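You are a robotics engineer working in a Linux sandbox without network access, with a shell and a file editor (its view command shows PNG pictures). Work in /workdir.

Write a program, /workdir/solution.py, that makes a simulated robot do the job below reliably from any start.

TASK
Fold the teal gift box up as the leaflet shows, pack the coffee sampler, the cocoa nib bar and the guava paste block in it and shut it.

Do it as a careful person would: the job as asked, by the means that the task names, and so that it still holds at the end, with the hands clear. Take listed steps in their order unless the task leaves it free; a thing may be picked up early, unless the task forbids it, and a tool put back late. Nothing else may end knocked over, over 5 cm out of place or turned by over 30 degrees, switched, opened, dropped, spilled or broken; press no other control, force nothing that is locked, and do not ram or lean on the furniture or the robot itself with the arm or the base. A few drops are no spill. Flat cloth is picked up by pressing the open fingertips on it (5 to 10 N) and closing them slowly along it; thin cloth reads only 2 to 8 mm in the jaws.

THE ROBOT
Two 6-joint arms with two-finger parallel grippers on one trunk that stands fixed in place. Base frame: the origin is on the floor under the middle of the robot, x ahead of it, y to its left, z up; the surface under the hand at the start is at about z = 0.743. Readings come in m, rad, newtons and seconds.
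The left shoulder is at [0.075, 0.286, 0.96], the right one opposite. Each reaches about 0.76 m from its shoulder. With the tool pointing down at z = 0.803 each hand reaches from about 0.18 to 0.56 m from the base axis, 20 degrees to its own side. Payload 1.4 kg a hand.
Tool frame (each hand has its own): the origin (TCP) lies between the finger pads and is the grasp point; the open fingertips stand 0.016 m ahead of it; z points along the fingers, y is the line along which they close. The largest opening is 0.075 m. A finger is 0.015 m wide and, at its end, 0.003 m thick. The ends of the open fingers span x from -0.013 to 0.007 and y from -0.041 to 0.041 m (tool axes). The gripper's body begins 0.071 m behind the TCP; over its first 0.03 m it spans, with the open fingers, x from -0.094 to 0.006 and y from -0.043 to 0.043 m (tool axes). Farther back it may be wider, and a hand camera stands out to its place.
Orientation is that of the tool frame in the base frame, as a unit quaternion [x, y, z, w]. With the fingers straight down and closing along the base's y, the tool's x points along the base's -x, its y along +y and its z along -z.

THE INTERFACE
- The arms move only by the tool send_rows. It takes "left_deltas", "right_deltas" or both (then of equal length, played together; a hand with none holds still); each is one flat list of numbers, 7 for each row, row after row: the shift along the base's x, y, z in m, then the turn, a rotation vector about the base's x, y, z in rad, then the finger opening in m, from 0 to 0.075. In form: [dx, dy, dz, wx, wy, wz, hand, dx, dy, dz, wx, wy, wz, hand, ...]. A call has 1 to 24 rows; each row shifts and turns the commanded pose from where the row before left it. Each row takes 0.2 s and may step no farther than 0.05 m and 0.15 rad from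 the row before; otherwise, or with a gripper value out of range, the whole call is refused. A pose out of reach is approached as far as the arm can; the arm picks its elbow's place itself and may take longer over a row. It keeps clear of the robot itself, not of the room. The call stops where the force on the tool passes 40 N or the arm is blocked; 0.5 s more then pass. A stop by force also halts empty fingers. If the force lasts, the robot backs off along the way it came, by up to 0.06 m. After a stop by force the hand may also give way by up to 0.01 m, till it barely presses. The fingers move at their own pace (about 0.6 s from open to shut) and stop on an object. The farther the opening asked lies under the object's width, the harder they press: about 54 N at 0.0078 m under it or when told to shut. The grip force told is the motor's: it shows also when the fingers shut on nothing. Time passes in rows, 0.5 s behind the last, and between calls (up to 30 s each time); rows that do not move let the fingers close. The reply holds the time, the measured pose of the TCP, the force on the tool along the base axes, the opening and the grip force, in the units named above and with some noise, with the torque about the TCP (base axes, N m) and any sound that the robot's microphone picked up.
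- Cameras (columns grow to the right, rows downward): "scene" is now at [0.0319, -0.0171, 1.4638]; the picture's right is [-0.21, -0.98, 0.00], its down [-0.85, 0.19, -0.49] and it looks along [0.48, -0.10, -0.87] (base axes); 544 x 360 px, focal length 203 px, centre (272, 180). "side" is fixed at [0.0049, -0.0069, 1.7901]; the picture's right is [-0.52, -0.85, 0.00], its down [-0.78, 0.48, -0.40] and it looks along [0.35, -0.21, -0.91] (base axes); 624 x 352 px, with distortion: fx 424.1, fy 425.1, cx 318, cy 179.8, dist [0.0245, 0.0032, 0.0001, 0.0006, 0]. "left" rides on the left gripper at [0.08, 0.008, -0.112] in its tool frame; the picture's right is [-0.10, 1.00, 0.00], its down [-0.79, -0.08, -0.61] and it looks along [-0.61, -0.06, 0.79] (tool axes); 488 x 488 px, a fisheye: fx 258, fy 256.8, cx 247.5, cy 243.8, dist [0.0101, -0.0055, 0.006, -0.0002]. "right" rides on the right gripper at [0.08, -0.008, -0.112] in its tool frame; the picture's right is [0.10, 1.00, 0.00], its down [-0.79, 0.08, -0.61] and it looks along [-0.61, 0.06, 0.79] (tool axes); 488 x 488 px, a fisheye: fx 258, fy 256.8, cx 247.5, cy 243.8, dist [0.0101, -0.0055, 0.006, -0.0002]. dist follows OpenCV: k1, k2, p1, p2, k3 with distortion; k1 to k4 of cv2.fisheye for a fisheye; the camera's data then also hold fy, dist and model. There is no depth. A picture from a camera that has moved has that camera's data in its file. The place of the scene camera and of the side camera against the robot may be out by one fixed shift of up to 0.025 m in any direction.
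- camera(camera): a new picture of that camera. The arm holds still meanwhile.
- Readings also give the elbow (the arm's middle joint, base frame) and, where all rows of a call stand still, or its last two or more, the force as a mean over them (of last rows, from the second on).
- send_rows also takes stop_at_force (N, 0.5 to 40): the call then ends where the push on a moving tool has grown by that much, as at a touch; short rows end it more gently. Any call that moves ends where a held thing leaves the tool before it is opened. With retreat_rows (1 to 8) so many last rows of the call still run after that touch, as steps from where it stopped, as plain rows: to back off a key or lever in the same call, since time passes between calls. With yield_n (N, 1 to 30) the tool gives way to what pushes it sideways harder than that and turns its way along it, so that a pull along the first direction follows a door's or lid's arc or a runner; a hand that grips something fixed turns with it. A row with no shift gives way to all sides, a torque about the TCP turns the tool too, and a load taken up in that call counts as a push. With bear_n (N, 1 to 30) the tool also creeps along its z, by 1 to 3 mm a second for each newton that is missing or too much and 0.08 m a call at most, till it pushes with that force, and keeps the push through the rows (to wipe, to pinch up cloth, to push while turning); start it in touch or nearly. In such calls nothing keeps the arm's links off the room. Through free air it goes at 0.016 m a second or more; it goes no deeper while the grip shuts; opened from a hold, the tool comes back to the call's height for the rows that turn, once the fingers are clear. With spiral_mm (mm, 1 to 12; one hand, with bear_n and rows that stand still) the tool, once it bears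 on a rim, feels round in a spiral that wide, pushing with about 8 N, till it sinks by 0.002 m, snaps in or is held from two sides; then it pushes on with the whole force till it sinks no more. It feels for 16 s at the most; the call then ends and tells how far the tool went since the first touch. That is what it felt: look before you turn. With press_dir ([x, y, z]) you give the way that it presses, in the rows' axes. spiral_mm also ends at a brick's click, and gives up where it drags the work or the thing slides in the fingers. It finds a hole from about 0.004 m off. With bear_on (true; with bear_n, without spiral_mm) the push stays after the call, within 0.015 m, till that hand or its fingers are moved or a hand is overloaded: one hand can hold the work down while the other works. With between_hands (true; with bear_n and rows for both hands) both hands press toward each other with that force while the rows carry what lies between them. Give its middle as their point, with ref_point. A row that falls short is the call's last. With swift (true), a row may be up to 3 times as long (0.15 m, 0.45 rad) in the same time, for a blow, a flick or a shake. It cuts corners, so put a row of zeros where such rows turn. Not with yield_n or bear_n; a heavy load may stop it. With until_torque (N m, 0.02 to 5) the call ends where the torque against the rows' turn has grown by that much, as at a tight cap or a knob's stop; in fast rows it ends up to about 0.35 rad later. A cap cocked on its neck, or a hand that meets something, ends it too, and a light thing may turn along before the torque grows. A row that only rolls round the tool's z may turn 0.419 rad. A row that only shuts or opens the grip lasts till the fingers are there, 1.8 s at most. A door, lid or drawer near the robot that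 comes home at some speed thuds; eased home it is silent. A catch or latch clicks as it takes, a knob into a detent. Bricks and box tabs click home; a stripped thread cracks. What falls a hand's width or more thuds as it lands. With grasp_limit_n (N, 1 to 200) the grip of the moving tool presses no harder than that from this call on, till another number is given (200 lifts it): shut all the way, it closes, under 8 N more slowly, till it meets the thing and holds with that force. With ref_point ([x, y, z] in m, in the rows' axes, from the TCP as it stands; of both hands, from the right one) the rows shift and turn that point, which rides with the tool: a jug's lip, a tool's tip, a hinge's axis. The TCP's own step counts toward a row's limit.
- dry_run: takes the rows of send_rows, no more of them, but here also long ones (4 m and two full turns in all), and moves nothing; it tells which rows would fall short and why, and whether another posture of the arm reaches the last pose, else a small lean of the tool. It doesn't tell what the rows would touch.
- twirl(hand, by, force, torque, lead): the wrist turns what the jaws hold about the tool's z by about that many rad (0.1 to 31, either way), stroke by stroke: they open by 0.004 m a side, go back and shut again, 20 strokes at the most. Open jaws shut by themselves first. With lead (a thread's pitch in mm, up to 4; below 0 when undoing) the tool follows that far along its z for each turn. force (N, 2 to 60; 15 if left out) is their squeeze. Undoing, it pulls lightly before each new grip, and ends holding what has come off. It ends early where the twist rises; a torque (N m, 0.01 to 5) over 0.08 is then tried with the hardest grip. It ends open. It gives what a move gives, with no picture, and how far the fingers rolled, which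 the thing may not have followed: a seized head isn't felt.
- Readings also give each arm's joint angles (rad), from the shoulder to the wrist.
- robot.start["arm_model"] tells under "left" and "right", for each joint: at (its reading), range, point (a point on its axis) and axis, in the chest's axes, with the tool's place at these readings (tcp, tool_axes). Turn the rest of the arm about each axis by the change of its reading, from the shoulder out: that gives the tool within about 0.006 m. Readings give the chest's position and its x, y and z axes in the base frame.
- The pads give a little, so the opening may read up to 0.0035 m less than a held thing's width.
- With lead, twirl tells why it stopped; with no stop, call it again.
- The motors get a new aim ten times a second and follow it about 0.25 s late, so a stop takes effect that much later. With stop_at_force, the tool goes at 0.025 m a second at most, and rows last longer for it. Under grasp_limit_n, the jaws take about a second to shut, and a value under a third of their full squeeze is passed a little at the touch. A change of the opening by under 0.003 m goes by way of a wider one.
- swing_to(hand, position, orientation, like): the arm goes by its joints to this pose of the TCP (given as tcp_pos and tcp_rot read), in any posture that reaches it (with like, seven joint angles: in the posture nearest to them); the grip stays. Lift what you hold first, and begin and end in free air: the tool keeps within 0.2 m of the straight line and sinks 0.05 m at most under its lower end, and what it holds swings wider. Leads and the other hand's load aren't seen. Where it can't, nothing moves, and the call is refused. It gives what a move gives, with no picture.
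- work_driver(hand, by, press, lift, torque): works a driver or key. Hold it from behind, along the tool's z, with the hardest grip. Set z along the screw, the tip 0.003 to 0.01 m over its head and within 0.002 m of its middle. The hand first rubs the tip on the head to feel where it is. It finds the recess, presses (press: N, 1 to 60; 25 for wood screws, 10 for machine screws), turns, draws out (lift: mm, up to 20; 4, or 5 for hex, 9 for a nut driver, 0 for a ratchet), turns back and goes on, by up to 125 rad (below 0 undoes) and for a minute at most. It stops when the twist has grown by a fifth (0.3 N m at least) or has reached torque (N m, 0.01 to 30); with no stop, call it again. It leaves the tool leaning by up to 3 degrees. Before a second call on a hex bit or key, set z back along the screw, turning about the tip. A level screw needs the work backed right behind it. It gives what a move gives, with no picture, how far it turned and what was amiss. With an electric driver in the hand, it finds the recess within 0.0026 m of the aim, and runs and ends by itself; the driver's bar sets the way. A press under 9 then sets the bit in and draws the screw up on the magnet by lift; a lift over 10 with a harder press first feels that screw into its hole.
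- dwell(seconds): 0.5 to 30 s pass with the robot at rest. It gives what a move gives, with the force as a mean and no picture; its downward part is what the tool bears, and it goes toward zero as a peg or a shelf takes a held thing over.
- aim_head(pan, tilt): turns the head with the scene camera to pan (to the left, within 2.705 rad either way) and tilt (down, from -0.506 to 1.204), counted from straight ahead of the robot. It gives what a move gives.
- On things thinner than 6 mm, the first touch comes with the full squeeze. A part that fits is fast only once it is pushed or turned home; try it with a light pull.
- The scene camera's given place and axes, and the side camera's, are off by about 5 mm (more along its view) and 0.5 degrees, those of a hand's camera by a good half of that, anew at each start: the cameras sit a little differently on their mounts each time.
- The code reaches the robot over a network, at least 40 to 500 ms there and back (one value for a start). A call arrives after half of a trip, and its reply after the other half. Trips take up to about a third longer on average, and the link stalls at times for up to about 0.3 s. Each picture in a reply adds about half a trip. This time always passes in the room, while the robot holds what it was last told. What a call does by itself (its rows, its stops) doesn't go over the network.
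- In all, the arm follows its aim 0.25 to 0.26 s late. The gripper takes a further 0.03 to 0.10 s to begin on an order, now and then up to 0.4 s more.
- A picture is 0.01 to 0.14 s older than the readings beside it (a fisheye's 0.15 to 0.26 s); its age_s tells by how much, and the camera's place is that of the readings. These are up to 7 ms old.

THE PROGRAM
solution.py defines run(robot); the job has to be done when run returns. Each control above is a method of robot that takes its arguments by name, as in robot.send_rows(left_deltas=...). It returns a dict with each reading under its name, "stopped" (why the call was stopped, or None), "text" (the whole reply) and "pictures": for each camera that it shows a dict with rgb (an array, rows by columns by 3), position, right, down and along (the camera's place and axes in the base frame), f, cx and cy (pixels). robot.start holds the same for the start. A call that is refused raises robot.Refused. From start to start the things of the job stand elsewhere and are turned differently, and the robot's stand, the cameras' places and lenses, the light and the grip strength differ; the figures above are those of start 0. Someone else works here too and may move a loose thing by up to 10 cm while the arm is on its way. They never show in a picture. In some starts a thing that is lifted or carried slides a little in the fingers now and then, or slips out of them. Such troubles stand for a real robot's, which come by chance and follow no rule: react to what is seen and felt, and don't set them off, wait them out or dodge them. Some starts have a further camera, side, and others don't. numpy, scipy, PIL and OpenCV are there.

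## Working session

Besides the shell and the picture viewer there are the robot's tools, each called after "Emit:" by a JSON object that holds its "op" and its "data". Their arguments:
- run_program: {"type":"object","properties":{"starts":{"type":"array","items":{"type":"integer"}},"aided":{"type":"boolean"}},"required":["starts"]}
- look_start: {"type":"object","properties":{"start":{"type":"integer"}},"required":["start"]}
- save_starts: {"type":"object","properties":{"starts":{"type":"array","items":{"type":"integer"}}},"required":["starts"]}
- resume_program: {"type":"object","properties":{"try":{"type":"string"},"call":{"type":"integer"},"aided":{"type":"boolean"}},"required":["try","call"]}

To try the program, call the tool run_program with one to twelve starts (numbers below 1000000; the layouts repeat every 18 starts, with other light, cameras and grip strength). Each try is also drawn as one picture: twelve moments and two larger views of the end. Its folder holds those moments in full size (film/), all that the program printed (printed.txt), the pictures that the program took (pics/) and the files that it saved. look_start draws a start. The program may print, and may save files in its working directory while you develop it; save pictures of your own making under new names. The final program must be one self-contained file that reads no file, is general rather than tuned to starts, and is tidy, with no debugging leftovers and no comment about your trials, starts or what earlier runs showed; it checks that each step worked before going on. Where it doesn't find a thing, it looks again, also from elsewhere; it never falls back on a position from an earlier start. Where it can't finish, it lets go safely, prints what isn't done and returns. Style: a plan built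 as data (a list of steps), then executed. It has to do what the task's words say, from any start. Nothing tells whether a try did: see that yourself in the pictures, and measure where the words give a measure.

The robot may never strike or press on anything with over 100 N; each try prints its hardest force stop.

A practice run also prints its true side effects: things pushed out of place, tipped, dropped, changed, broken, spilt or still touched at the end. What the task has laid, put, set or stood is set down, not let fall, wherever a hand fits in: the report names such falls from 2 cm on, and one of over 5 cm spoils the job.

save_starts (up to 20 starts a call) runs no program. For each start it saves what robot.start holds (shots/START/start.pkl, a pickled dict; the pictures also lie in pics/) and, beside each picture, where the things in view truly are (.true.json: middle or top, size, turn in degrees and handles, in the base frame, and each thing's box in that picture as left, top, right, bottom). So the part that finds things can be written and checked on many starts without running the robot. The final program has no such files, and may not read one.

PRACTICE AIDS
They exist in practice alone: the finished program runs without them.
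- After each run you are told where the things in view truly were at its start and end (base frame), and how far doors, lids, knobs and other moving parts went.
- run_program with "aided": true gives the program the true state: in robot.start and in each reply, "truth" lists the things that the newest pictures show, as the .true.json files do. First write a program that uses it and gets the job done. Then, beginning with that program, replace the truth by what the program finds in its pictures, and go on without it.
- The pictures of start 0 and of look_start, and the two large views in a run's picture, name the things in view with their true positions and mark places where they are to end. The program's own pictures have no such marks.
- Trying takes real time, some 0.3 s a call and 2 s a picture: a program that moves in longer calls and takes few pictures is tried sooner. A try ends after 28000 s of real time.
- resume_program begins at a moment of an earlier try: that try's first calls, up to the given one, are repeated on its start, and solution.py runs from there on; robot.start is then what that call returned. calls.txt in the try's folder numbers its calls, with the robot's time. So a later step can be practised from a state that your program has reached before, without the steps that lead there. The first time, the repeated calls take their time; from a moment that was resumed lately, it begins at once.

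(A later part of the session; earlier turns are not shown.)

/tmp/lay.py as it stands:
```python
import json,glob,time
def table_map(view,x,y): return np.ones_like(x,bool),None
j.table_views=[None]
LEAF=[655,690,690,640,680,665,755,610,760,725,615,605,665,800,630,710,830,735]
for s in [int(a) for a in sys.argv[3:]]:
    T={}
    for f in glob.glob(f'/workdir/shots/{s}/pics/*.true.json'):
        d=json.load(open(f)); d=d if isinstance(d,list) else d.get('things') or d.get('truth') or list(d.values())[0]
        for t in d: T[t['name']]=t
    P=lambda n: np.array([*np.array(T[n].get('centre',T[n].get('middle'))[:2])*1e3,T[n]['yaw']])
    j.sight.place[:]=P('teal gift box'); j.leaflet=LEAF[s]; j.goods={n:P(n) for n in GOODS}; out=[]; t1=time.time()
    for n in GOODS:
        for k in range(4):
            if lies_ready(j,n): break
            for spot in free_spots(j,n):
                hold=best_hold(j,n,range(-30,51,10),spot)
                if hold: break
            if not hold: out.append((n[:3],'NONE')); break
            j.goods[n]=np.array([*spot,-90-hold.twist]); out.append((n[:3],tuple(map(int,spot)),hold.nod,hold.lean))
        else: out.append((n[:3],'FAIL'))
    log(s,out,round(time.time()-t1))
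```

```bash
cd /workdir/src; cat d1_goods.py e_plan.py
```

```text
# ---------------------------------------------------------------- handling the goods

# How a good is held: the hand, the turn of the grip against the good, and the hand's nod and lean.
Hold = namedtuple('Hold', 'hand twist nod lean')

# Each good's place across the box: where it is lowered, where it is set down, and its tilt on the way.
SLOTS = {'coffee sampler': (-42, -45, 9), 'cocoa nib bar': (16, 3, 0), 'guava paste block': (52, 50, -9)}


def at_good(job, name, hold, place, up=0, grip=75, tilt=0):
    """The waypoint at which a hand has a good that lies at this place, or so much above it."""
    width, _, height = GOODS[name].size
    lean = hold.lean + SIDE[hold.hand] * tilt
    Z = max(height - 13, 4) + abs(sin(lean)) * width / 2 + up
    return job.way(hold.hand, 0, -5 - max(up - 60, 0) * sin(hold.nod), Z, nod=hold.nod, lean=lean, grip=grip,
                   place=(*place[:2], place[2] + hold.twist))


def best_hold(job, name, nods, goal=None):
    """The most comfortable hold with which a good can be picked up, and set down lengthwise at a goal."""
    place, rated = job.goods[name], []
    hand = 'left' if place[1] > 0 else 'right'
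    for flip, skew, nod, lean in product((0, 180), (0, -12, 12, -24, 24), nods, (0,) if goal is None else (0, -8, 8, -15, 15)):
        hold, ways, margin = Hold(hand, flip + skew, nod, lean), [], 0.25
        for spot in [place] if goal is None else [place, (*goal, -90 - hold.twist)]:
            if margin > 0.03:
                ways += [at_good(job, name, hold, spot, up) for up in (100, 55, 0)]
                margin = min(margin, job.arms.margin(hand, *ways[-3:]))
        if margin > 0.03:
            rated.append((abs(skew) / 100 + abs(lean) / 100 + abs(nod - 25) / 600 - margin, hold, ways))
    return next((hold for _, hold, ways in sorted(rated, key=lambda r: r[0])[:25] if job.arms.reaches(hand, *ways)), None)


def holds(job, name, hand):
    return abs(job.arms.opening(hand) + 1.5 - GOODS[name].size[0]) < 6


def pick(job, name, choose):
    """Picks a good up, looking again till it lies where the hand expects it."""
    for _ in range(4):
        if name not in job.goods:
            job.survey([name])
        hold = name in job.goods and choose()
        if not hold:
            raise Trouble(f'the {name} is out of sight or reach')
        place = job.goods[name]
        job.hover([OTHER[hold.hand]], 300, -20, 170)
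        job.arms.swing({hold.hand: at_good(job, name, hold, place, 100)})
        if not job.spot(job.sight.take(hold.hand), name, place, 140):
            del job.goods[name]
        elif np.abs(offset(place, job.goods[name])).max() < 20:
            break
    else:
        raise Trouble(f'the {name} was lost from sight')
    hand, at = hold.hand, partial(at_good, job, name, hold, job.goods[name])
    job.go(hand, at(40))
    job.arms.settle(hand, within=3)
    job.go(hand, at(3), step=12)
    job.go(hand, at())
    job.arms.settle(hand)
    job.go(hand, *[at(grip=0)] * 6, grasp_limit_n=30)
    rep(job, 'grip', hand)  #D
    if not holds(job, name, hand):
        raise Trouble(f'the hand missed the {name}')
    job.arms.trim[hand][:] = 0
    job.go(hand, at(35, 0), carrying=True)
    if not holds(job, name, hand):
        raise Trouble(f'the {name} did not come along')
    return hold


@contextmanager
def minding(job, name, hold):
    """Lays a held good back where it came from, if it cannot be taken where it should go."""
    origin = job.goods[name]
    try:
        yield
    except (Trouble, job.robot.Refused):
        job.goods.pop(name, None)
        if holds(job, name, hold.hand) and job.arms.way[hold.hand].grip == 0:
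            job.arms.restart(hold.hand, 0)
            way = job.arms.way[hold.hand]
            job.go(hold.hand, way._replace(p=np.r_[way.p[:2], max(way.p[2], TABLE + 100)]), carrying=True)
            job.go(hold.hand, at_good(job, name, hold, origin, 90, 0), carrying=True)
            put_down(job, name, hold, origin)
        raise


def in_the_way(job, spot):
    """Whether a good at this spot could be touched while the box is slid about and folded."""
    place = job.sight.place
    for _ in range(8):
        goal = next_stroke(job, place)
        for share in (0, 0.5, 1):
            origin, B = frame(place + offset(place, goal) * share)
            if np.linalg.norm(origin[:2] + CARD.points @ B[:2, :2].T - spot[:2], axis=1).min() < 70:
                return True
        place = goal
    return abs(spot[1]) < (340 if spot[0] < 600 else 230)


def free_spots(job, name):
    """Spots of bare table beside the work, the best first. The last ones are too near to pack from."""
    x0, y0, _ = job.goods[name]
    u, v = np.meshgrid(np.arange(-60.0, 61, 6), np.arange(-48.0, 49, 6))
    wide = np.meshgrid(np.arange(200.0, 680, 6), np.arange(-580.0, 580, 6))
    bare = np.float32(np.max([table_map(view, *wide)[0] for view in job.table_views], 0))
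    spots = []
    for x, y in product(range(320, 600, 30), np.sign(y0) * np.array([375, 410, 445, 480, 515])):
        others = [place for other, place in job.goods.items() if other != name]
        if not in_the_way(job, (x, y)) and all(np.hypot(x - p[0], y - p[1]) > 108 for p in others):
            share = cv2.remap(bare, np.float32(x + u - 200) / 6, np.float32(y + v + 580) / 6, cv2.INTER_LINEAR)
            own = np.hypot(x + u - x0, y + v - y0) < 65
            if np.maximum(share, own).mean() > 0.96:
                spots.append((np.hypot(x - x0, y - y0) + 0.6 * abs(x - 400), (x, y)))
    spots = [spot for _, spot in sorted(spots)]
    return [spot for spot in spots if spot[0] >= 380][:12] + [spot for spot in spots if spot[0] < 380]


PACKING_NODS = (24, 29, 34, 40)


def lies_ready(job, name):
    return name in job.goods and not in_the_way(job, job.goods[name]) and bool(best_hold(job, name, PACKING_NODS))


def put_down(job, name, hold, place):
    hand, at = hold.hand, partial(at_good, job, name, hold, place)
    job.arms.swing({hand: at(45, 0)}, carrying=True)
    job.go(hand, at(12, 0), at(0, 0), step=12, carrying=True)
    job.arms.settle(hand, within=2.5)
    job.go(hand, *[at(0)] * 4, at(40), at(100))
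    job.goods.pop(name, None)
    job.spot(job.sight.take(hand), name, place, 140)


def set_aside(job, name):
    """Lays a good lengthwise beside the work."""
    chosen = {}

    def choose():
        for spot in free_spots(job, name):
            chosen['spot'], hold = spot, best_hold(job, name, range(-30, 51, 10), spot)
            if hold:
                return hold

    hold = pick(job, name, choose)
    log('aside', hold, chosen)  #D
    with minding(job, name, hold):
        put_down(job, name, hold, np.array([*chosen['spot'], -90 - hold.twist]))


def look_in(job, name, hand):
    """Looks into the box from above, and notes whether a good lies on its floor."""
    job.goods.pop(name, None)
    for X, Y, Z in ((10, -45, 150), (-25, -50, 175)):
        job.go(hand, job.way(hand, X, Y - 15, Z, nod=15, gap=75), job.way(hand, X, Y, Z, gap=75))
        if job.spot(job.sight.take(hand), name, job.sight.place, 70, in_box=True):
            shift = offset(job.sight.place, job.goods[name])
            middle = rot_z(-job.sight.place[2])[:2, :2] @ shift[:2]
            if (np.abs(middle) + np.abs(rot_z(shift[2])[:2, :2]) @ GOODS[name].size[:2] / 2 < [92, 64]).all():
                job.packed.add(name)
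            break
    job.hover([hand])


def pack(job, name):
    """Lays a good in its slot in the box."""
    if name not in job.goods:
        look_in(job, name, 'left')
        if name in job.packed:
            return
        job.survey([name])
    if name in job.goods and not best_hold(job, name, PACKING_NODS):
        set_aside(job, name)
    hold = pick(job, name, lambda: best_hold(job, name, PACKING_NODS))
    hand, (entry, slot, tilt) = hold.hand, SLOTS[name]
    origin, B = frame(job.sight.place)

    def at(X, up, grip=0):
        place = np.r_[origin[:2] + B[:2, :2] @ [X, 9], job.sight.place[2] - hold.twist]
        return at_good(job, name, hold, place, up + 3, grip, tilt)

    with minding(job, name, hold):
        job.arms.swing({hand: at(SIDE[hand] * 250, 45)}, carrying=True)
        job.go(hand, at(SIDE[hand] * 190, 90), carrying=True)
        job.go(hand, at(entry, 90), at(entry, 66), carrying=True)
        job.arms.settle(hand)
        rep(job, 'over', hand); snap(job, hand, 'over')  #D
        job.go(hand, at(entry, 27), step=15, carrying=True)
        job.arms.settle(hand)
        job.go(hand, at(entry, 4), at(slot, 2), at(slot, 0), step=8, carrying=True)
    rep(job, 'down', hand)  #D
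    gap = GOODS[name].size[0] + 6
    job.go(hand, *[at(slot, 0, gap)] * 3, at(slot + 27 * sin(tilt), 27, gap), step=10)
    job.go(hand, at(slot + 60 * sin(tilt), 107, gap))
    look_in(job, name, hand)


# ---------------------------------------------------------------- the plan

HIGH_POSES = [((130, -20, 150), dict(lean=10)), ((110, 40, 110), dict(lean=25, roll=70))]
LOW_POSES = [((110, -40, 130), dict(lean=5)), ((170, 0, 50), dict(lean=-10)), ((90, -60, 60), dict(lean=20, roll=90)),
             ((120, 90, 60), dict(lean=35, nod=15))]


def get_bearings(job):
    """Finds the blank, the leaflet and the goods, and learns the arms' errors."""
    job.hover(HANDS, 290, 0, 200, roll=0, place=berth(300))
    job.find_blank()
    job.calibrate(HIGH_POSES + LOW_POSES[1:], berth(np.clip(job.sight.place[0], 320, 400)))
    gauge(job)  #D
    job.survey(list(GOODS))
    job.robot.aim_head(pan=0, tilt=1.05)
    job.leaflet = np.median([find_leaflet(view) for view in job.table_views[2::3] + [job.find_blank()]])
    log('leaflet', job.leaflet, [find_leaflet(view) for view in job.table_views])  #D


def slide_blank(job):
    drag(job, next_stroke(job, job.sight.place))


def blank_in_place(job):
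    return (np.abs(offset(job.sight.place, next_stroke(job, job.sight.place))) < [12, 20, 5]).all()


def take_measure(job):
    job.calibrate(LOW_POSES, berth(max(job.sight.place[0], 330)))
    gauge(job)  #D
    job.measured = True


def folds_over(angle, *names):
    return lambda job: all(job.sight.folds[name] > angle for name in names)


# A step: what it is for, its action, the test of its result, how often it may be tried, the creases that it
# changes (None: the box needs no new look) and where the box has to stand for it.
Step = namedtuple('Step', 'aim act done tries creases stand', defaults=(3, None, None))

# Where the box has to stand: its distance from the robot, and by how much its x, y and turn may be off.
FOR_FRONT, FOR_BACK = (372, (14, 25, 7)), (328, (32, 25, 7))
FOR_SIDES, FOR_PACKING = (415, (18, 25, 7)), (385, (55, 35, 12))
FOR_LID, FOR_WINGS, FOR_SHUTTING = (347, (14, 15, 5)), (347, (16, 20, 7)), (378, (14, 15, 5))
WINGS = ('left wing', 'right wing')

PLAN = [
    Step('find the things on the table', get_bearings, lambda job: job.leaflet and len(job.goods) == len(GOODS)),
    *[Step(f'lay the {name} ready', partial(set_aside, name=name), partial(lies_ready, name=name), 4) for name in GOODS],
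    Step('slide the blank in front of the robot', slide_blank, blank_in_place, 20, []),
    Step('measure the blank', take_measure, lambda job: job.measured),
    *[Step(f'start the {hand} side flap', partial(start_side_flap, hand=hand), folds_over(11, f'{hand} inner'), 8,
           [f'{hand} inner']) for hand in ('left', 'right')],
    Step('start the back wall', start_back, folds_over(20, 'back'), 12, ['back']),
    Step('start the front wall', start_front, folds_over(42, 'front'), 12, ['front'], FOR_FRONT),
    Step('fold the front wall up', front_wall, folds_over(76, 'front'), 3, ['front'], FOR_FRONT),
    Step('fold the back wall up', back_wall, folds_over(68, 'back'), 3, ['back', 'lid'], FOR_BACK),
    *[Step(f'fold the {hand} {wall} ear in', partial(fold, hand=hand), folds_over(70, f'{hand} {wall} ear'), 4,
           [f'{hand} {wall} ear', wall], FOR_SIDES) for wall, fold in (('back', back_ear), ('front', front_ear)) for hand in HANDS],
    *[Step(f'crease the {hand} side flap', partial(raise_side, hand=hand), folds_over(38, f'{hand} outer'), 4,
           [f'{hand} {part}' for part in ('outer', 'inner', 'front ear', 'back ear')], FOR_SIDES) for hand in HANDS],
    *[Step(f'roll the {hand} side wall over the ears', partial(side_wall, hand=hand), lambda job, hand=hand: hand in job.clicked, 3,
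           [f'{hand} {part}' for part in ('outer', 'top', 'inner')] + ['front', 'back'], FOR_SIDES) for hand in ('right', 'left')],
    *[Step(f'pack the {name}', partial(pack, name=name), lambda job, name=name: name in job.packed, 4, [],
           FOR_PACKING) for name in GOODS],
    Step('fold the tuck', fold_tuck, folds_over(62, 'tuck'), 3, ['tuck'], FOR_LID),
    Step('start the wings', start_wings, folds_over(35, *WINGS), 3, WINGS, FOR_LID),
    *[Step(f'fold the {hand} wing in', partial(fold_wing, hand=hand), folds_over(86, f'{hand} wing'), 4, [f'{hand} wing'],
           FOR_WINGS) for hand in HANDS],
    Step('shut the lid', shut, is_shut, 4, ['lid', 'tuck'], FOR_SHUTTING)]


def attempt(job, action, creases):
    """Runs an action, gets out of any trouble and looks at the box again."""
    before, spread = job.sight.shape.copy(), 3
    try:
        action(job)
    except (Trouble, job.robot.Refused) as trouble:
        print(f'  trouble: {trouble}')
        in_trouble(job, trouble)  #D
        job.let_go()
        spread = 12
    if creases is not None:
        job.look(before, creases, spread)


def bring_box(job, distance, leeway):
    """Moves the box until it stands square at this distance."""
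    goal = berth(distance)
    for _ in range(3):
        if (np.abs(offset(job.sight.place, goal)) < leeway).all():
            break
        log('-- bring', goal)  #D
        means = carry_by_sides if lid_tilt(job) > 22 else carry_by_front if job.sight.folds['front'] > 70 else drag
        attempt(job, partial(means, goal=goal), [])


def perform(job, step):
    for _ in range(step.tries):
        if step.done(job):
            break
        announce(job, step)  #D
        if step.stand:
            bring_box(job, *step.stand)
        attempt(job, step.act, step.creases)
    if not step.done(job):
        raise Trouble(f'it did not work in {step.tries} tries')


def run(robot):
    job = Job(robot)
    for index, step in enumerate(PLAN):
        try:
            perform(job, step)
        except Trouble as trouble:
            job.let_go()
            print(f'Stopped at "{step.aim}": {trouble}. Not done:', '; '.join(later.aim for later in PLAN[index:]))
            return
    print('The box is folded, packed and shut.')
```

```bash
cd /workdir/dev; time timeout 550 python3 dry.py ../runs/071_start38/state_2a.pkl "$(cat /tmp/lay.py)" 0 1 2 3 4 5 6 7 8 9 10 11 12 13 14 15 16 17 2>&1 | tail -40
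```

```text
  !62 t=52 every row is in reach
  !63 t=52 every row is in reach
  !64 t=52 every row is in reach
  !65 t=52 every row is in reach
  !66 t=52 every row is in reach
  !67 t=52 every row is in reach
12 [('cof', (380, 480), -10, 0), ('coc', (470, 410), 20, 0), ('gua', (410, -375), 20, 0)] 2
  !68 t=52 every row is in reach
  !69 t=52 every row is in reach
  !70 t=52 every row is in reach
  !71 t=52 every row is in reach
  !72 t=52 every row is in reach
  !73 t=52 every row is in reach
13 [('cof', (410, 375), 20, 0), ('coc', (530, 375), 20, 0), ('gua', (410, -375), 20, 0)] 2
  !74 t=52 every row is in reach
  !75 t=52 every row is in reach
  !76 t=52 every row is in reach
  !77 t=52 every row is in reach
  !78 t=52 every row is in reach
14 [('coc', (380, 445), -20, 0), ('gua', (410, -375), 20, 0)] 1
  !79 t=52 every row is in reach
  !80 t=52 every row is in reach
  !81 t=52 every row is in reach
  !82 t=52 every row is in reach
  !83 t=52 every row is in reach
  !84 t=52 every row is in reach
15 [('cof', (410, 375), 20, 0), ('coc', (530, 375), 20, 0), ('gua', (380, -445), 20, 0)] 2
  !85 t=52 every row is in reach
  !86 t=52 every row is in reach
  !87 t=52 every row is in reach
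  !88 t=52 every row is in reach
16 [('cof', (410, 375), 20, 0)] 1
  !89 t=52 every row is in reach
  !90 t=52 every row is in reach
  !91 t=52 every row is in reach
  !92 t=52 every row is in reach
  !93 t=52 every row is in reach
  !94 t=52 every row is in reach
17 [('cof', (380, 375), 20, 0), ('coc', (500, 375), 20, 0), ('gua', (410, -375), 20, 0)] 2
took 0.0 s 94 calls
real	0m35.433s
user	0m35.598s
sys	0m0.031s
```

```bash
cd /workdir/src; cat d2_walls.py
```

```text
# ---------------------------------------------------------------- moving the box

def next_stroke(job, place):
    """Where one more stroke takes the flat blank on its way to the first working place."""
    change = offset(place, berth(np.clip(job.leaflet - 325, 300, 350)))
    goal = place + change / max(1, abs(change[2]) / 45, np.linalg.norm(change[:2]) / 130)
    goal[0] = min(goal[0], max(job.leaflet - 20 - (CARD.points @ rot_z(goal[2])[0, :2]).max(), 300))
    return goal


def drag(job, goal, press=10):
    """Both hands press on the card and slide it to a new place."""
    start = job.sight.place.copy()
    change = offset(start, goal)

    def spot(hand, t):
        return start[:2] + 1.1 * change[:2] * t + rot_z(change[2] * (t - 0.5))[:2, :2] @ [0, -SIDE[hand] * 100]

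    def at(hand, t, Z, force=0, pull=0, floor=0):
        x, y = spot(hand, t)
        along = spot(hand, t + 0.01) - (x, y)
        way = job.way(hand, 0, 0, Z, nod=np.interp(x, [210, 300, 450, 600], [-30, 0, 0, 30]), lean=8, place=(x, y, -90), floor=floor)
        return way._replace(push=np.r_[along / (np.linalg.norm(along) + 1e-9) * force * pull, -force])

    job.arms.swing({h: at(h, 0, 110) for h in HANDS})
    job.both(at, (0, 12), step=45)
    job.both(at, (0, -1, 0, 0, -9), (0, 3, press), step=10)
    job.both(at, *[(t, 3, press, 0.35) for t in np.linspace(0, 1, 5)], step=12)
    job.arms.settle(*HANDS, within=4)
    job.both(at, (1, 3, press))
    job.sight.place[:] = start + change
    job.arms.forget()
    job.both(at, (1, 6), (1, 20), (1, 110))


def on_front_wall(job, hand, grip=0, out=0, press=0, angle=None, place=None):
    a = angle or job.sight.folds['front']
    way = job.way(hand, 42, -61.5 - 38 * cos(a), 1.5 + 38 * sin(a), lean=36, roll=90, nod=90 - a, grip=grip, place=place)
    return drawn_back(way, out)._replace(push=np.array([0, 0, -press]))


def take_front_wall(job, hand):
    at = partial(on_front_wall, job, hand)
    job.arms.swing({hand: at(45, 120)})
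    job.go(hand, at(45, 50))
    job.arms.settle(hand, within=2)
    job.go(hand, at(45), step=15)
    job.arms.settle(hand)
    job.go(hand, *[at()] * 4, grasp_limit_n=200)
    rep(job, 'front wall', hand)  #D
    if not 0.8 < job.arms.opening(hand) < 7:
        raise Trouble('the hand missed the front wall')


def carry_by_front(job, goal):
    """One hand takes the front wall and slides the box to a new place."""
    hand = max(HANDS, key=lambda h: job.arms.margin(h, on_front_wall(job, h), on_front_wall(job, h, out=100)))
    at = partial(on_front_wall, job, hand)
    take_front_wall(job, hand)
    job.go(hand, at(0, 2), at(0, 2, place=goal), at(place=goal), step=10)
    job.sight.place[:] = goal
    job.arms.settle(hand, within=3)
    job.go(hand, *[at(40)] * 3, at(40, 100), step=15)


def carry_by_sides(job, goal):
    """Both hands take the box between their fingertips and slide it to a new place."""
    def at(hand, X, Z, force=0, place=None):
        return job.way(hand, X, -5, Z, lean=38, roll=90, gap=60, push=(-force, 0, 0), place=place)

    job.arms.swing({h: at(h, 170, 120) for h in HANDS})
    job.both(at, (125, 28))
    job.arms.settle(*HANDS, within=3)
    job.both(at, (102, 28), (102, 28, 6), (102, 28, 6, goal), step=10)
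    job.sight.place[:] = goal
    job.both(at, (102, 28), (130, 32), (170, 120), step=15)


# ---------------------------------------------------------------- the first creases

def pinch(job, hand, X, Y, axis, sign, most, length, now, hold=9, meanwhile=None, **how):
    """Raises a flap that lies low: one fingertip pins the card behind the crease, the other takes the flap's edge.

    The hand then tilts about the first fingertip, by up to most degrees of lean or nod (axis).
    """
    span, press, level = 7 + length * cos(now), np.interp(now, [4, 18], [20, 12]), -3.2

    def at(Z, press=0, tilt=level, gap=75, grip=None, out=0):
        return job.way(hand, X + out, Y, Z, gap=gap, grip=grip, push=(0, 0, -press), floor=-9, **{axis: sign * tilt}, **how)

    rise = next((n for n in range(int(most), 0, -2) if job.arms.margin(hand, at(3, 0, n, span)) > 0.1), 0)
    job.go(hand, at(90), at(25))
    job.go(hand, at(9), step=10)
    job.arms.settle(hand)
    job.go(hand, at(-1), at(-1), at(3, press), step=10)
    rep(job, 'land', hand, how['finger'])  #D
    grip = span - 15
    job.go(hand, *[at(3, press, level, span, grip)] * 4, grasp_limit_n=15)
    gap = job.arms.opening(hand)
    rep(job, f'shut {span:.0f}', hand, how['finger'])  #D
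    job.go(hand, at(3, press, 8, gap, grip), at(3, 10, rise, gap - 3, grip), step=10 if now > 8 else 30)
    rep(job, f'risen {rise}', hand, how['finger'])  #D
    if now > 22 and sign < 0:
        gap, grip = grip - 8, grip - 12
        job.go(hand, *[at(3, 10, rise, gap, grip)] * 2)
    if meanwhile:
        meanwhile(now + rise - 8)
        low, out = rise, [at(10, 0, rise, out=25), at(28, 0, rise, out=65), at(80, 0, rise * 0.6, out=90)]
    else:
        job.arms.wait(hold)
        low = max(rise - 0.4 * (now + rise) - 2, 0)
        out = [drawn_back(at(28, 0, low), 30), at(110, 0, low * 0.4)]
    job.go(hand, at(3, 10, low, gap, grip), step=10)
    job.go(hand, at(3, 10, low, (gap + 75) / 2), *[at(3, 10, low)] * 2, at(4, 0, low), *out, grasp_limit_n=200)
    job.arms.forget()
    return 0.6 * (now + rise - 8)


def start_side_flap(job, hand):
    """Bends the end of a side flap up a little, so that a finger gets under it later."""
    job.hover([OTHER[hand]])
    name = f'{hand} inner'
    job.sight.expect({name: pinch(job, hand, 160, 0, 'lean', -1, 42, 63, max(job.sight.folds[name], 0), hold=1, finger=-1)})


def start_back(job):
    now = max(job.sight.folds['back'], 0)
    job.hover(['left'])
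    job.sight.expect({'back': pinch(job, 'right', 118, 53.5, 'nod', 1, min(56, 78 - now), 62, now, roll=90, finger=-1)})


def start_front(job):
    now = max(job.sight.folds['front'], 0)
    job.hover(['right'])
    job.sight.expect({'front': pinch(job, 'left', 62, -54.5, 'nod', -1, 44, 64, now, roll=90, finger=1)})


# ---------------------------------------------------------------- the front and back walls

def front_wall(job, top=149):
    """Grips the front wall and folds it far over, so that it springs back to upright."""
    hand, near = 'left', berth(332)

    def at(a, grip=0, r=35, out=0, press=0, place=None):
        return job.way(hand, 55 + max(r - 60, 0) * 0.3, -61.5 - r * cos(a) - out * sin(a), 1.5 + r * sin(a) - out * cos(a),
                       lean=42, roll=90, nod=90 - a, grip=grip, push=(0, 0, -press), place=place)

    now = job.sight.folds['front']
    first = min(now + 30, 88)
    out = np.interp(now, [58, 80], [12, 0])
    job.hover(['right'])
    job.go(hand, at(90, 75, 120, 25), at(first, 75, 85, out), at(first, 75, 42, out), step=20)
    job.arms.settle(hand)
    job.go(hand, at(first, 50, 42, out), at(first, 25, 40, out / 2), *[at(first, 0, 36)] * 2, grasp_limit_n=200)
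    rep(job, 'grip', hand)  #D
    job.go(hand, at(90, r=46), at(90, r=46, place=near), step=15)
    job.sight.place[:] = near
    job.arms.settle(hand)
    job.go(hand, *[at(90, r=32)] * 2, step=5)
    r = np.clip(job.tip(hand)[2] - 1, 30, 46)
    job.arms.forget()
    job.go(hand, *[at(a, r=r, press=(a - 90) / 8) for a in (105, 120, 135, top)])
    rep(job, 'over', hand)  #D
    job.sight.expect({'front': 86})
    job.arms.wait(10)
    job.go(hand, *[at(a, r=r) for a in (135, 120, 105, 88)])
    job.go(hand, *[at(88, 45, r)] * 3, at(88, 45, 110))


def back_wall(job, top=148):
    """Both hands grip the back wall by its ears and fold it far over."""
    far, now = berth(410), job.sight.folds['back']

    def at(hand, a, grip=0, out=0, press=0, up=0, place=None):
        r = 43 + up + max(out - 50, 0) * 0.5
        return job.way(hand, 133 + out, 61.5 + r * cos(a), 1.5 + r * sin(a) + np.interp(a, [70, 90], [0, 1]),
                       lean=52, roll=90, nod=a - 90, grip=grip, push=(0, 0, -press), place=place)

    def take(a):
        a = np.clip(a, 60, 88)
        job.go('left', at('left', a, 75, 45), at('left', a, 75), step=15)
        job.go('left', *[at('left', a)] * 2, grasp_limit_n=200)
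        rep(job, f'take {a:.0f}', 'left')  #D

    job.go('left', job.way('left', 220, -20, 150, lean=40, roll=90, gap=75), at('left', 80, 75, 100))
    if now < 55:
        pinch(job, 'right', 118, 53.5, 'nod', 1, min(52, 90 - now), 62, now, meanwhile=take, roll=90, finger=-1)
    else:
        take(now + 10)
    job.arms.move({'left': [at('left', 88)],
                   'right': [job.way('right', 230, 20, 110, lean=30, roll=90, gap=75), at('right', 88, 75, 100)]})
    job.go('right', at('right', 88, 75), step=15)
    job.go('right', *[at('right', 88)] * 2, grasp_limit_n=200)
    job.go('left', *[at('left', 88, 25)] * 3, *[at('left', 88)] * 4)
    rep(job, 'both', 'right')  #D
    job.both(at, (88, 0, 0, 0, 3), (88, 0, 0, 0, 3, far), step=15)
    job.sight.place[:] = far
    job.both(at, *[(a, 0, 0, (a - 88) / 30) for a in (105, 120, 135, top)])
    rep(job, 'over', 'right')  #D
    job.sight.expect({'back': 80})
    job.arms.wait(10)
    job.both(at, (130,), (115,), (100,), (86,))
    job.both(at, *[(86, 50)] * 3, (86, 50, 70))


# ---------------------------------------------------------------- the ears

ENDS = {'back': 1, 'front': -1}

# The strokes that fold an ear: the ear's angles along each, and the hand's tilts at them.
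# The first stroke on a back ear brings it forward, so that the hand stays clear of the wing above it.
EAR_STROKES = {
    'back': [([-18, 25, 72], dict(lean=[52, 55, 56], nod=[8, 8, 14], roll=[0, 0, 0])),
             ([15, 55, 100, 115, 130, 152], dict(lean=[46, 47, 46, 40, 30, 30], nod=[28, 24, 22, 30, 30, 30], roll=[80] * 6))],
    'front': [([-20, 25, 55, 80, 100, 115, 130, 150], dict(
        lean=[34, 35, 46, 48, 48, 48, 46, 42], nod=[20, 28, 22, 12, 3, 0, 0, -5], roll=[80, 80, 80, 80, 80, 75, 62, 60]))]}


def fold_ear(job, hand, wall):
    """A fingertip pushes an ear far in, so that it springs back to a right angle."""
    name, end = f'{hand} {wall} ear', ENDS[wall]

    def at(a, force=1, r=44, high=None, off=6):
        high = high or np.interp(a, [0, 75, 140], [21, 28, 16])
        return job.behind(hand, name, (95 + r, end * (61.5 + high)), {name: a}, force * max(a, 0) / 45, off, **ramp(a, angles, **tilts))

    for angles, tilts in EAR_STROKES[wall]:
        first, top = angles[0], angles[-1]
        job.arms.swing({hand: at(first, 0, 100, 95, 9)})
        job.go(hand, at(first, 0, 75, 28, 9), at(first, 0, 44, 22, 9), step=20)
        job.go(hand, *map(at, np.linspace(first + 20, top, 9)), step=10)
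        job.arms.settle(hand, within=4, most=8)
        rep(job, f'{wall} top', hand)  #D
        job.sight.expect({name: 0.61 * top})
        job.arms.wait(10 if top > 90 else 2)
        job.arms.trim[hand] *= 0.3
        rest = 0.5 * top
        job.go(hand, *[at(a, (a - rest) / (top - rest), high=20) for a in np.linspace(top - 10, rest, 4)], step=12)
        job.go(hand, drawn_back(at(rest, 0, 50, 25, 15), 90))


def back_ear(job, hand):
    """Folds a back ear in while the other hand holds the base down."""
    other = OTHER[hand]

    def pin(Z, press=0, floor=3):
        return job.way(other, 45 + max(Z, 0) * 0.3, -max(Z, 0) * sin(10), Z, lean=32, roll=90, nod=10, floor=floor,
                       push=(0, 0, -press))

    job.hover([hand])
    job.go(other, pin(110), pin(20))
    job.go(other, *[pin(-9, 0, -1)] * 2, pin(0, 14), step=10)
    fold_ear(job, hand, 'back')
    job.go(other, pin(0), pin(30), pin(110))


def front_ear(job, hand):
    """Folds a front ear in while the other hand holds the wall, leaning out so that the ear clears the floor."""
    other = OTHER[hand]
    hold = partial(on_front_wall, job, other)
    job.hover([hand])
    take_front_wall(job, other)
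    job.sight.expect({'front': 83})
    job.go(other, hold(press=3), step=8)
    fold_ear(job, hand, 'front')
    job.sight.expect({'front': 87})
    job.go(other, hold(), *[hold(40)] * 3, hold(40, 100), step=15)


# ---------------------------------------------------------------- the side walls

def on_side_flap(job, hand, X, Z, lean, nod, gap=0, inward=0, down=0):
    return job.way(hand, X, -12, Z, lean=lean, nod=nod, gap=gap, finger=-1, push=(-inward, 0, -down), floor=5)


def behind_side_flap(job, hand, a, force=2, r=None):
    r = r or 86 - a / 15
    return on_side_flap(job, hand, 98 + r * cos(a), 2 + r * sin(a), min(54, 70 - a / 2), 12 + a / 8, 0, force * sin(a), -force * cos(a))


def raise_side(job, hand):
    """Slides under a side flap and creases it, so that it stays half up and guides the ears in."""
    other = OTHER[hand]
    at, arc, hold = (partial(way, job, h) for way, h in ((on_side_flap, hand), (behind_side_flap, hand), (on_front_wall, other)))
    job.hover([hand])
    take_front_wall(job, other)
    job.go(other, hold(press=12, angle=82), step=8)
    job.arms.swing({hand: at(260, 90, 56, 12)})
    job.go(hand, at(255, 22, 56, 12))
    job.go(hand, at(248, 8, 56, 12), step=10)
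    job.arms.settle(hand, within=2)
    job.go(hand, at(205, 8, 56, 12), at(184, 10, 56, 12, 0, 1), step=10)
    job.arms.forget()
    job.go(hand, *map(arc, range(16, 89, 18)), step=10)
    rep(job, 'raised', hand, 1)  #D
    job.sight.expect({f'{hand} outer': 50, 'front': 84})
    job.arms.wait(7)
    job.go(hand, arc(70, 1), arc(52, 0), arc(38, 0), arc(32, 0, 150), step=15)
    job.go(other, hold(), *[hold(40)] * 3, hold(40, 100), step=15)


def on_back_ear(job, hand, grip=0, press=0, up=0, angle=None):
    a = angle or job.sight.folds['back']
    nod = 40 - (90 - a) * 0.5
    return job.way(hand, 94 + grip / 12, 61.5 + 26 * cos(a) - 38 * sin(a) - up * sin(nod) * 0.6,
                   1.5 + 26 * sin(a) + 38 * cos(a) + up, nod=nod, grip=grip, push=(0, 0, -press))


def square_walls(job, hand):
    """Sets the front and back walls upright, and goes on holding the back one by its ear in this hand."""
    other = OTHER[hand]
    ear, front = partial(on_back_ear, job, hand), partial(on_front_wall, job, other)
    job.hover([hand])
    take_front_wall(job, other)
    job.go(other, front(press=6), step=8)
    job.arms.swing({hand: ear(44, 0, 110)})
    job.go(hand, ear(44, 0, 50))
    job.arms.settle(hand)
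    job.go(hand, ear(44), step=15)
    job.arms.settle(hand)
    job.go(hand, *[ear()] * 4, ear(0, 3), grasp_limit_n=200)
    rep(job, 'ear', hand)  #D
    if job.arms.opening(hand) < 0.8:
        raise Trouble('the hand missed the back ear')
    job.go(hand, ear(0, 3, angle=82), ear(0, 8, angle=95), step=8)
    job.arms.settle(hand, within=4, most=10)
    job.go(other, front(press=6, angle=96), step=8)
    rep(job, 'square', hand); snap(job, 'scene', 'square'); rep(job, 'square', other)  #D
    job.sight.expect({'front': 90, 'back': 88})
    job.arms.wait(3)
    job.go(other, front(), *[front(40)] * 3, front(40, 100), step=15)


def roll_over(job, hand):
    """The fingers stand a side flap upright; then one keeps it so while the other rolls it over.

    That one pushes near the creases, so that the first of them gives way before the second.
    """
    at, arc = partial(on_side_flap, job, hand), partial(behind_side_flap, job, hand)

    def cradle(a):
        return job.way(hand, 100 + 52 * cos(a), -12, 2 + 52 * sin(a), finger=1, push=(-2 * sin(a), 0, 2 * cos(a)),
                       **ramp(a, [25, 88], lean=[56, 22], nod=[15, 25], gap=[75, 48]))

    job.hover([hand])
    if job.sight.folds[f'{hand} top'] + job.sight.folds[f'{hand} inner'] > 58:
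        job.arms.swing({hand: drawn_back(cradle(25), 100)})
        job.go(hand, *map(cradle, (25, 40, 56, 72, 88)), step=10)
    else:
        job.arms.swing({hand: arc(32, 0, 170)})
        job.go(hand, arc(25, 0, 90))
        job.go(hand, arc(40, 0), arc(56, 1), arc(72), arc(88), step=10)
        rep(job, 'raised', hand, 1)  #D
        job.arms.trim[hand][2] += np.clip(84 - job.tip(hand)[2], 0, 10)
        job.go(hand, arc(88), *[at(96, 84, 22, 23, 54, 2)] * 3, at(76, 83, 33, 23, 54, 2), step=8)
    rep(job, 'spread', hand, 1); walls(job, hand)  #D
    job.go(hand, at(70, 73, 27, 25, 44, 2, 3), at(67, 60, 20, 25, 39, 1, 3.5), step=8)
    rep(job, 'half', hand, 1); walls(job, hand)  #D
    job.sight.expect({f'{hand} outer': 55, f'{hand} top': 45, f'{hand} inner': 60})
    job.go(hand, at(68, 45, 10, 25, 35, 0, 3.5), at(69, 26, 0, 25, 35, 0, 2), step=8)
    job.arms.wait(3)
    rep(job, 'rolled', hand, 1); walls(job, hand)  #D


def press_home(job, hand):
    """Squeezes a rolled wall and presses it down with the palm till its tabs click."""
    def at(Z, grip, press=0):
        return job.way(hand, 94.5, 29, Z, nod=47, grip=grip, push=(0, 0, -press))._replace(point=PALM)

    def astride(gap, Y=29, nod=47):
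        return job.way(hand, 100 + (gap - 10) / 6, Y, 26, nod=nod, gap=gap, finger=1)

    heard = job.arms.heard
    job.go(hand, astride(32, 10, 35), step=8)
    for _ in range(3):
        job.go(hand, astride(26), step=8)
        job.go(hand, astride(18), *[at(26, 0)] * 7, grasp_limit_n=200)
        tab(job, 'squeezed', hand)  #D
        if not 4.5 < job.arms.opening(hand) < 15:
            raise Trouble(f'the {hand} side flap did not roll over')
        with suppress(Blocked):
            for press, squeeze in ((10, 18), (18, 18), (21, 12), (24, 7), (25, 4)):
                job.go(hand, *[at(13, 0, press)] * 3, step=8, grasp_limit_n=squeeze)
                tab(job, f'palm{press}', hand)  #D
            job.go(hand, *[at(13, 26, 22)] * 3, *[at(13, 26, 27)] * 3, grasp_limit_n=200)
            tab(job, 'open', hand)  #D
        job.go(hand, *[at(20, 26, 3)] * 3, grasp_limit_n=200)
        tab(job, 'eased', hand)  #D
        if job.arms.heard > heard:
            break


def side_wall(job, hand):
    """Rolls one side wall over the ears while the other hand holds the box."""
    other = OTHER[hand]
    if job.clicked:
        job.hover([hand])
        take_front_wall(job, other)
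        job.go(other, on_front_wall(job, other, press=12, angle=91), step=8)
    else:
        square_walls(job, other)
    heard = job.arms.heard
    try:
        roll_over(job, hand)
        press_home(job, hand)
    finally:
        if job.arms.heard > heard:
            job.clicked.add(hand)
    job.arms.forget()
    for h in (hand, other):
        way = drawn_back(job.arms.way[h], 0)._replace(grip=40 if hand in job.clicked or h == other else 75)
        job.go(h, way, way, way, drawn_back(way, 90), step=15)
    job.sight.expect({'front': 88, 'back': 84})
```

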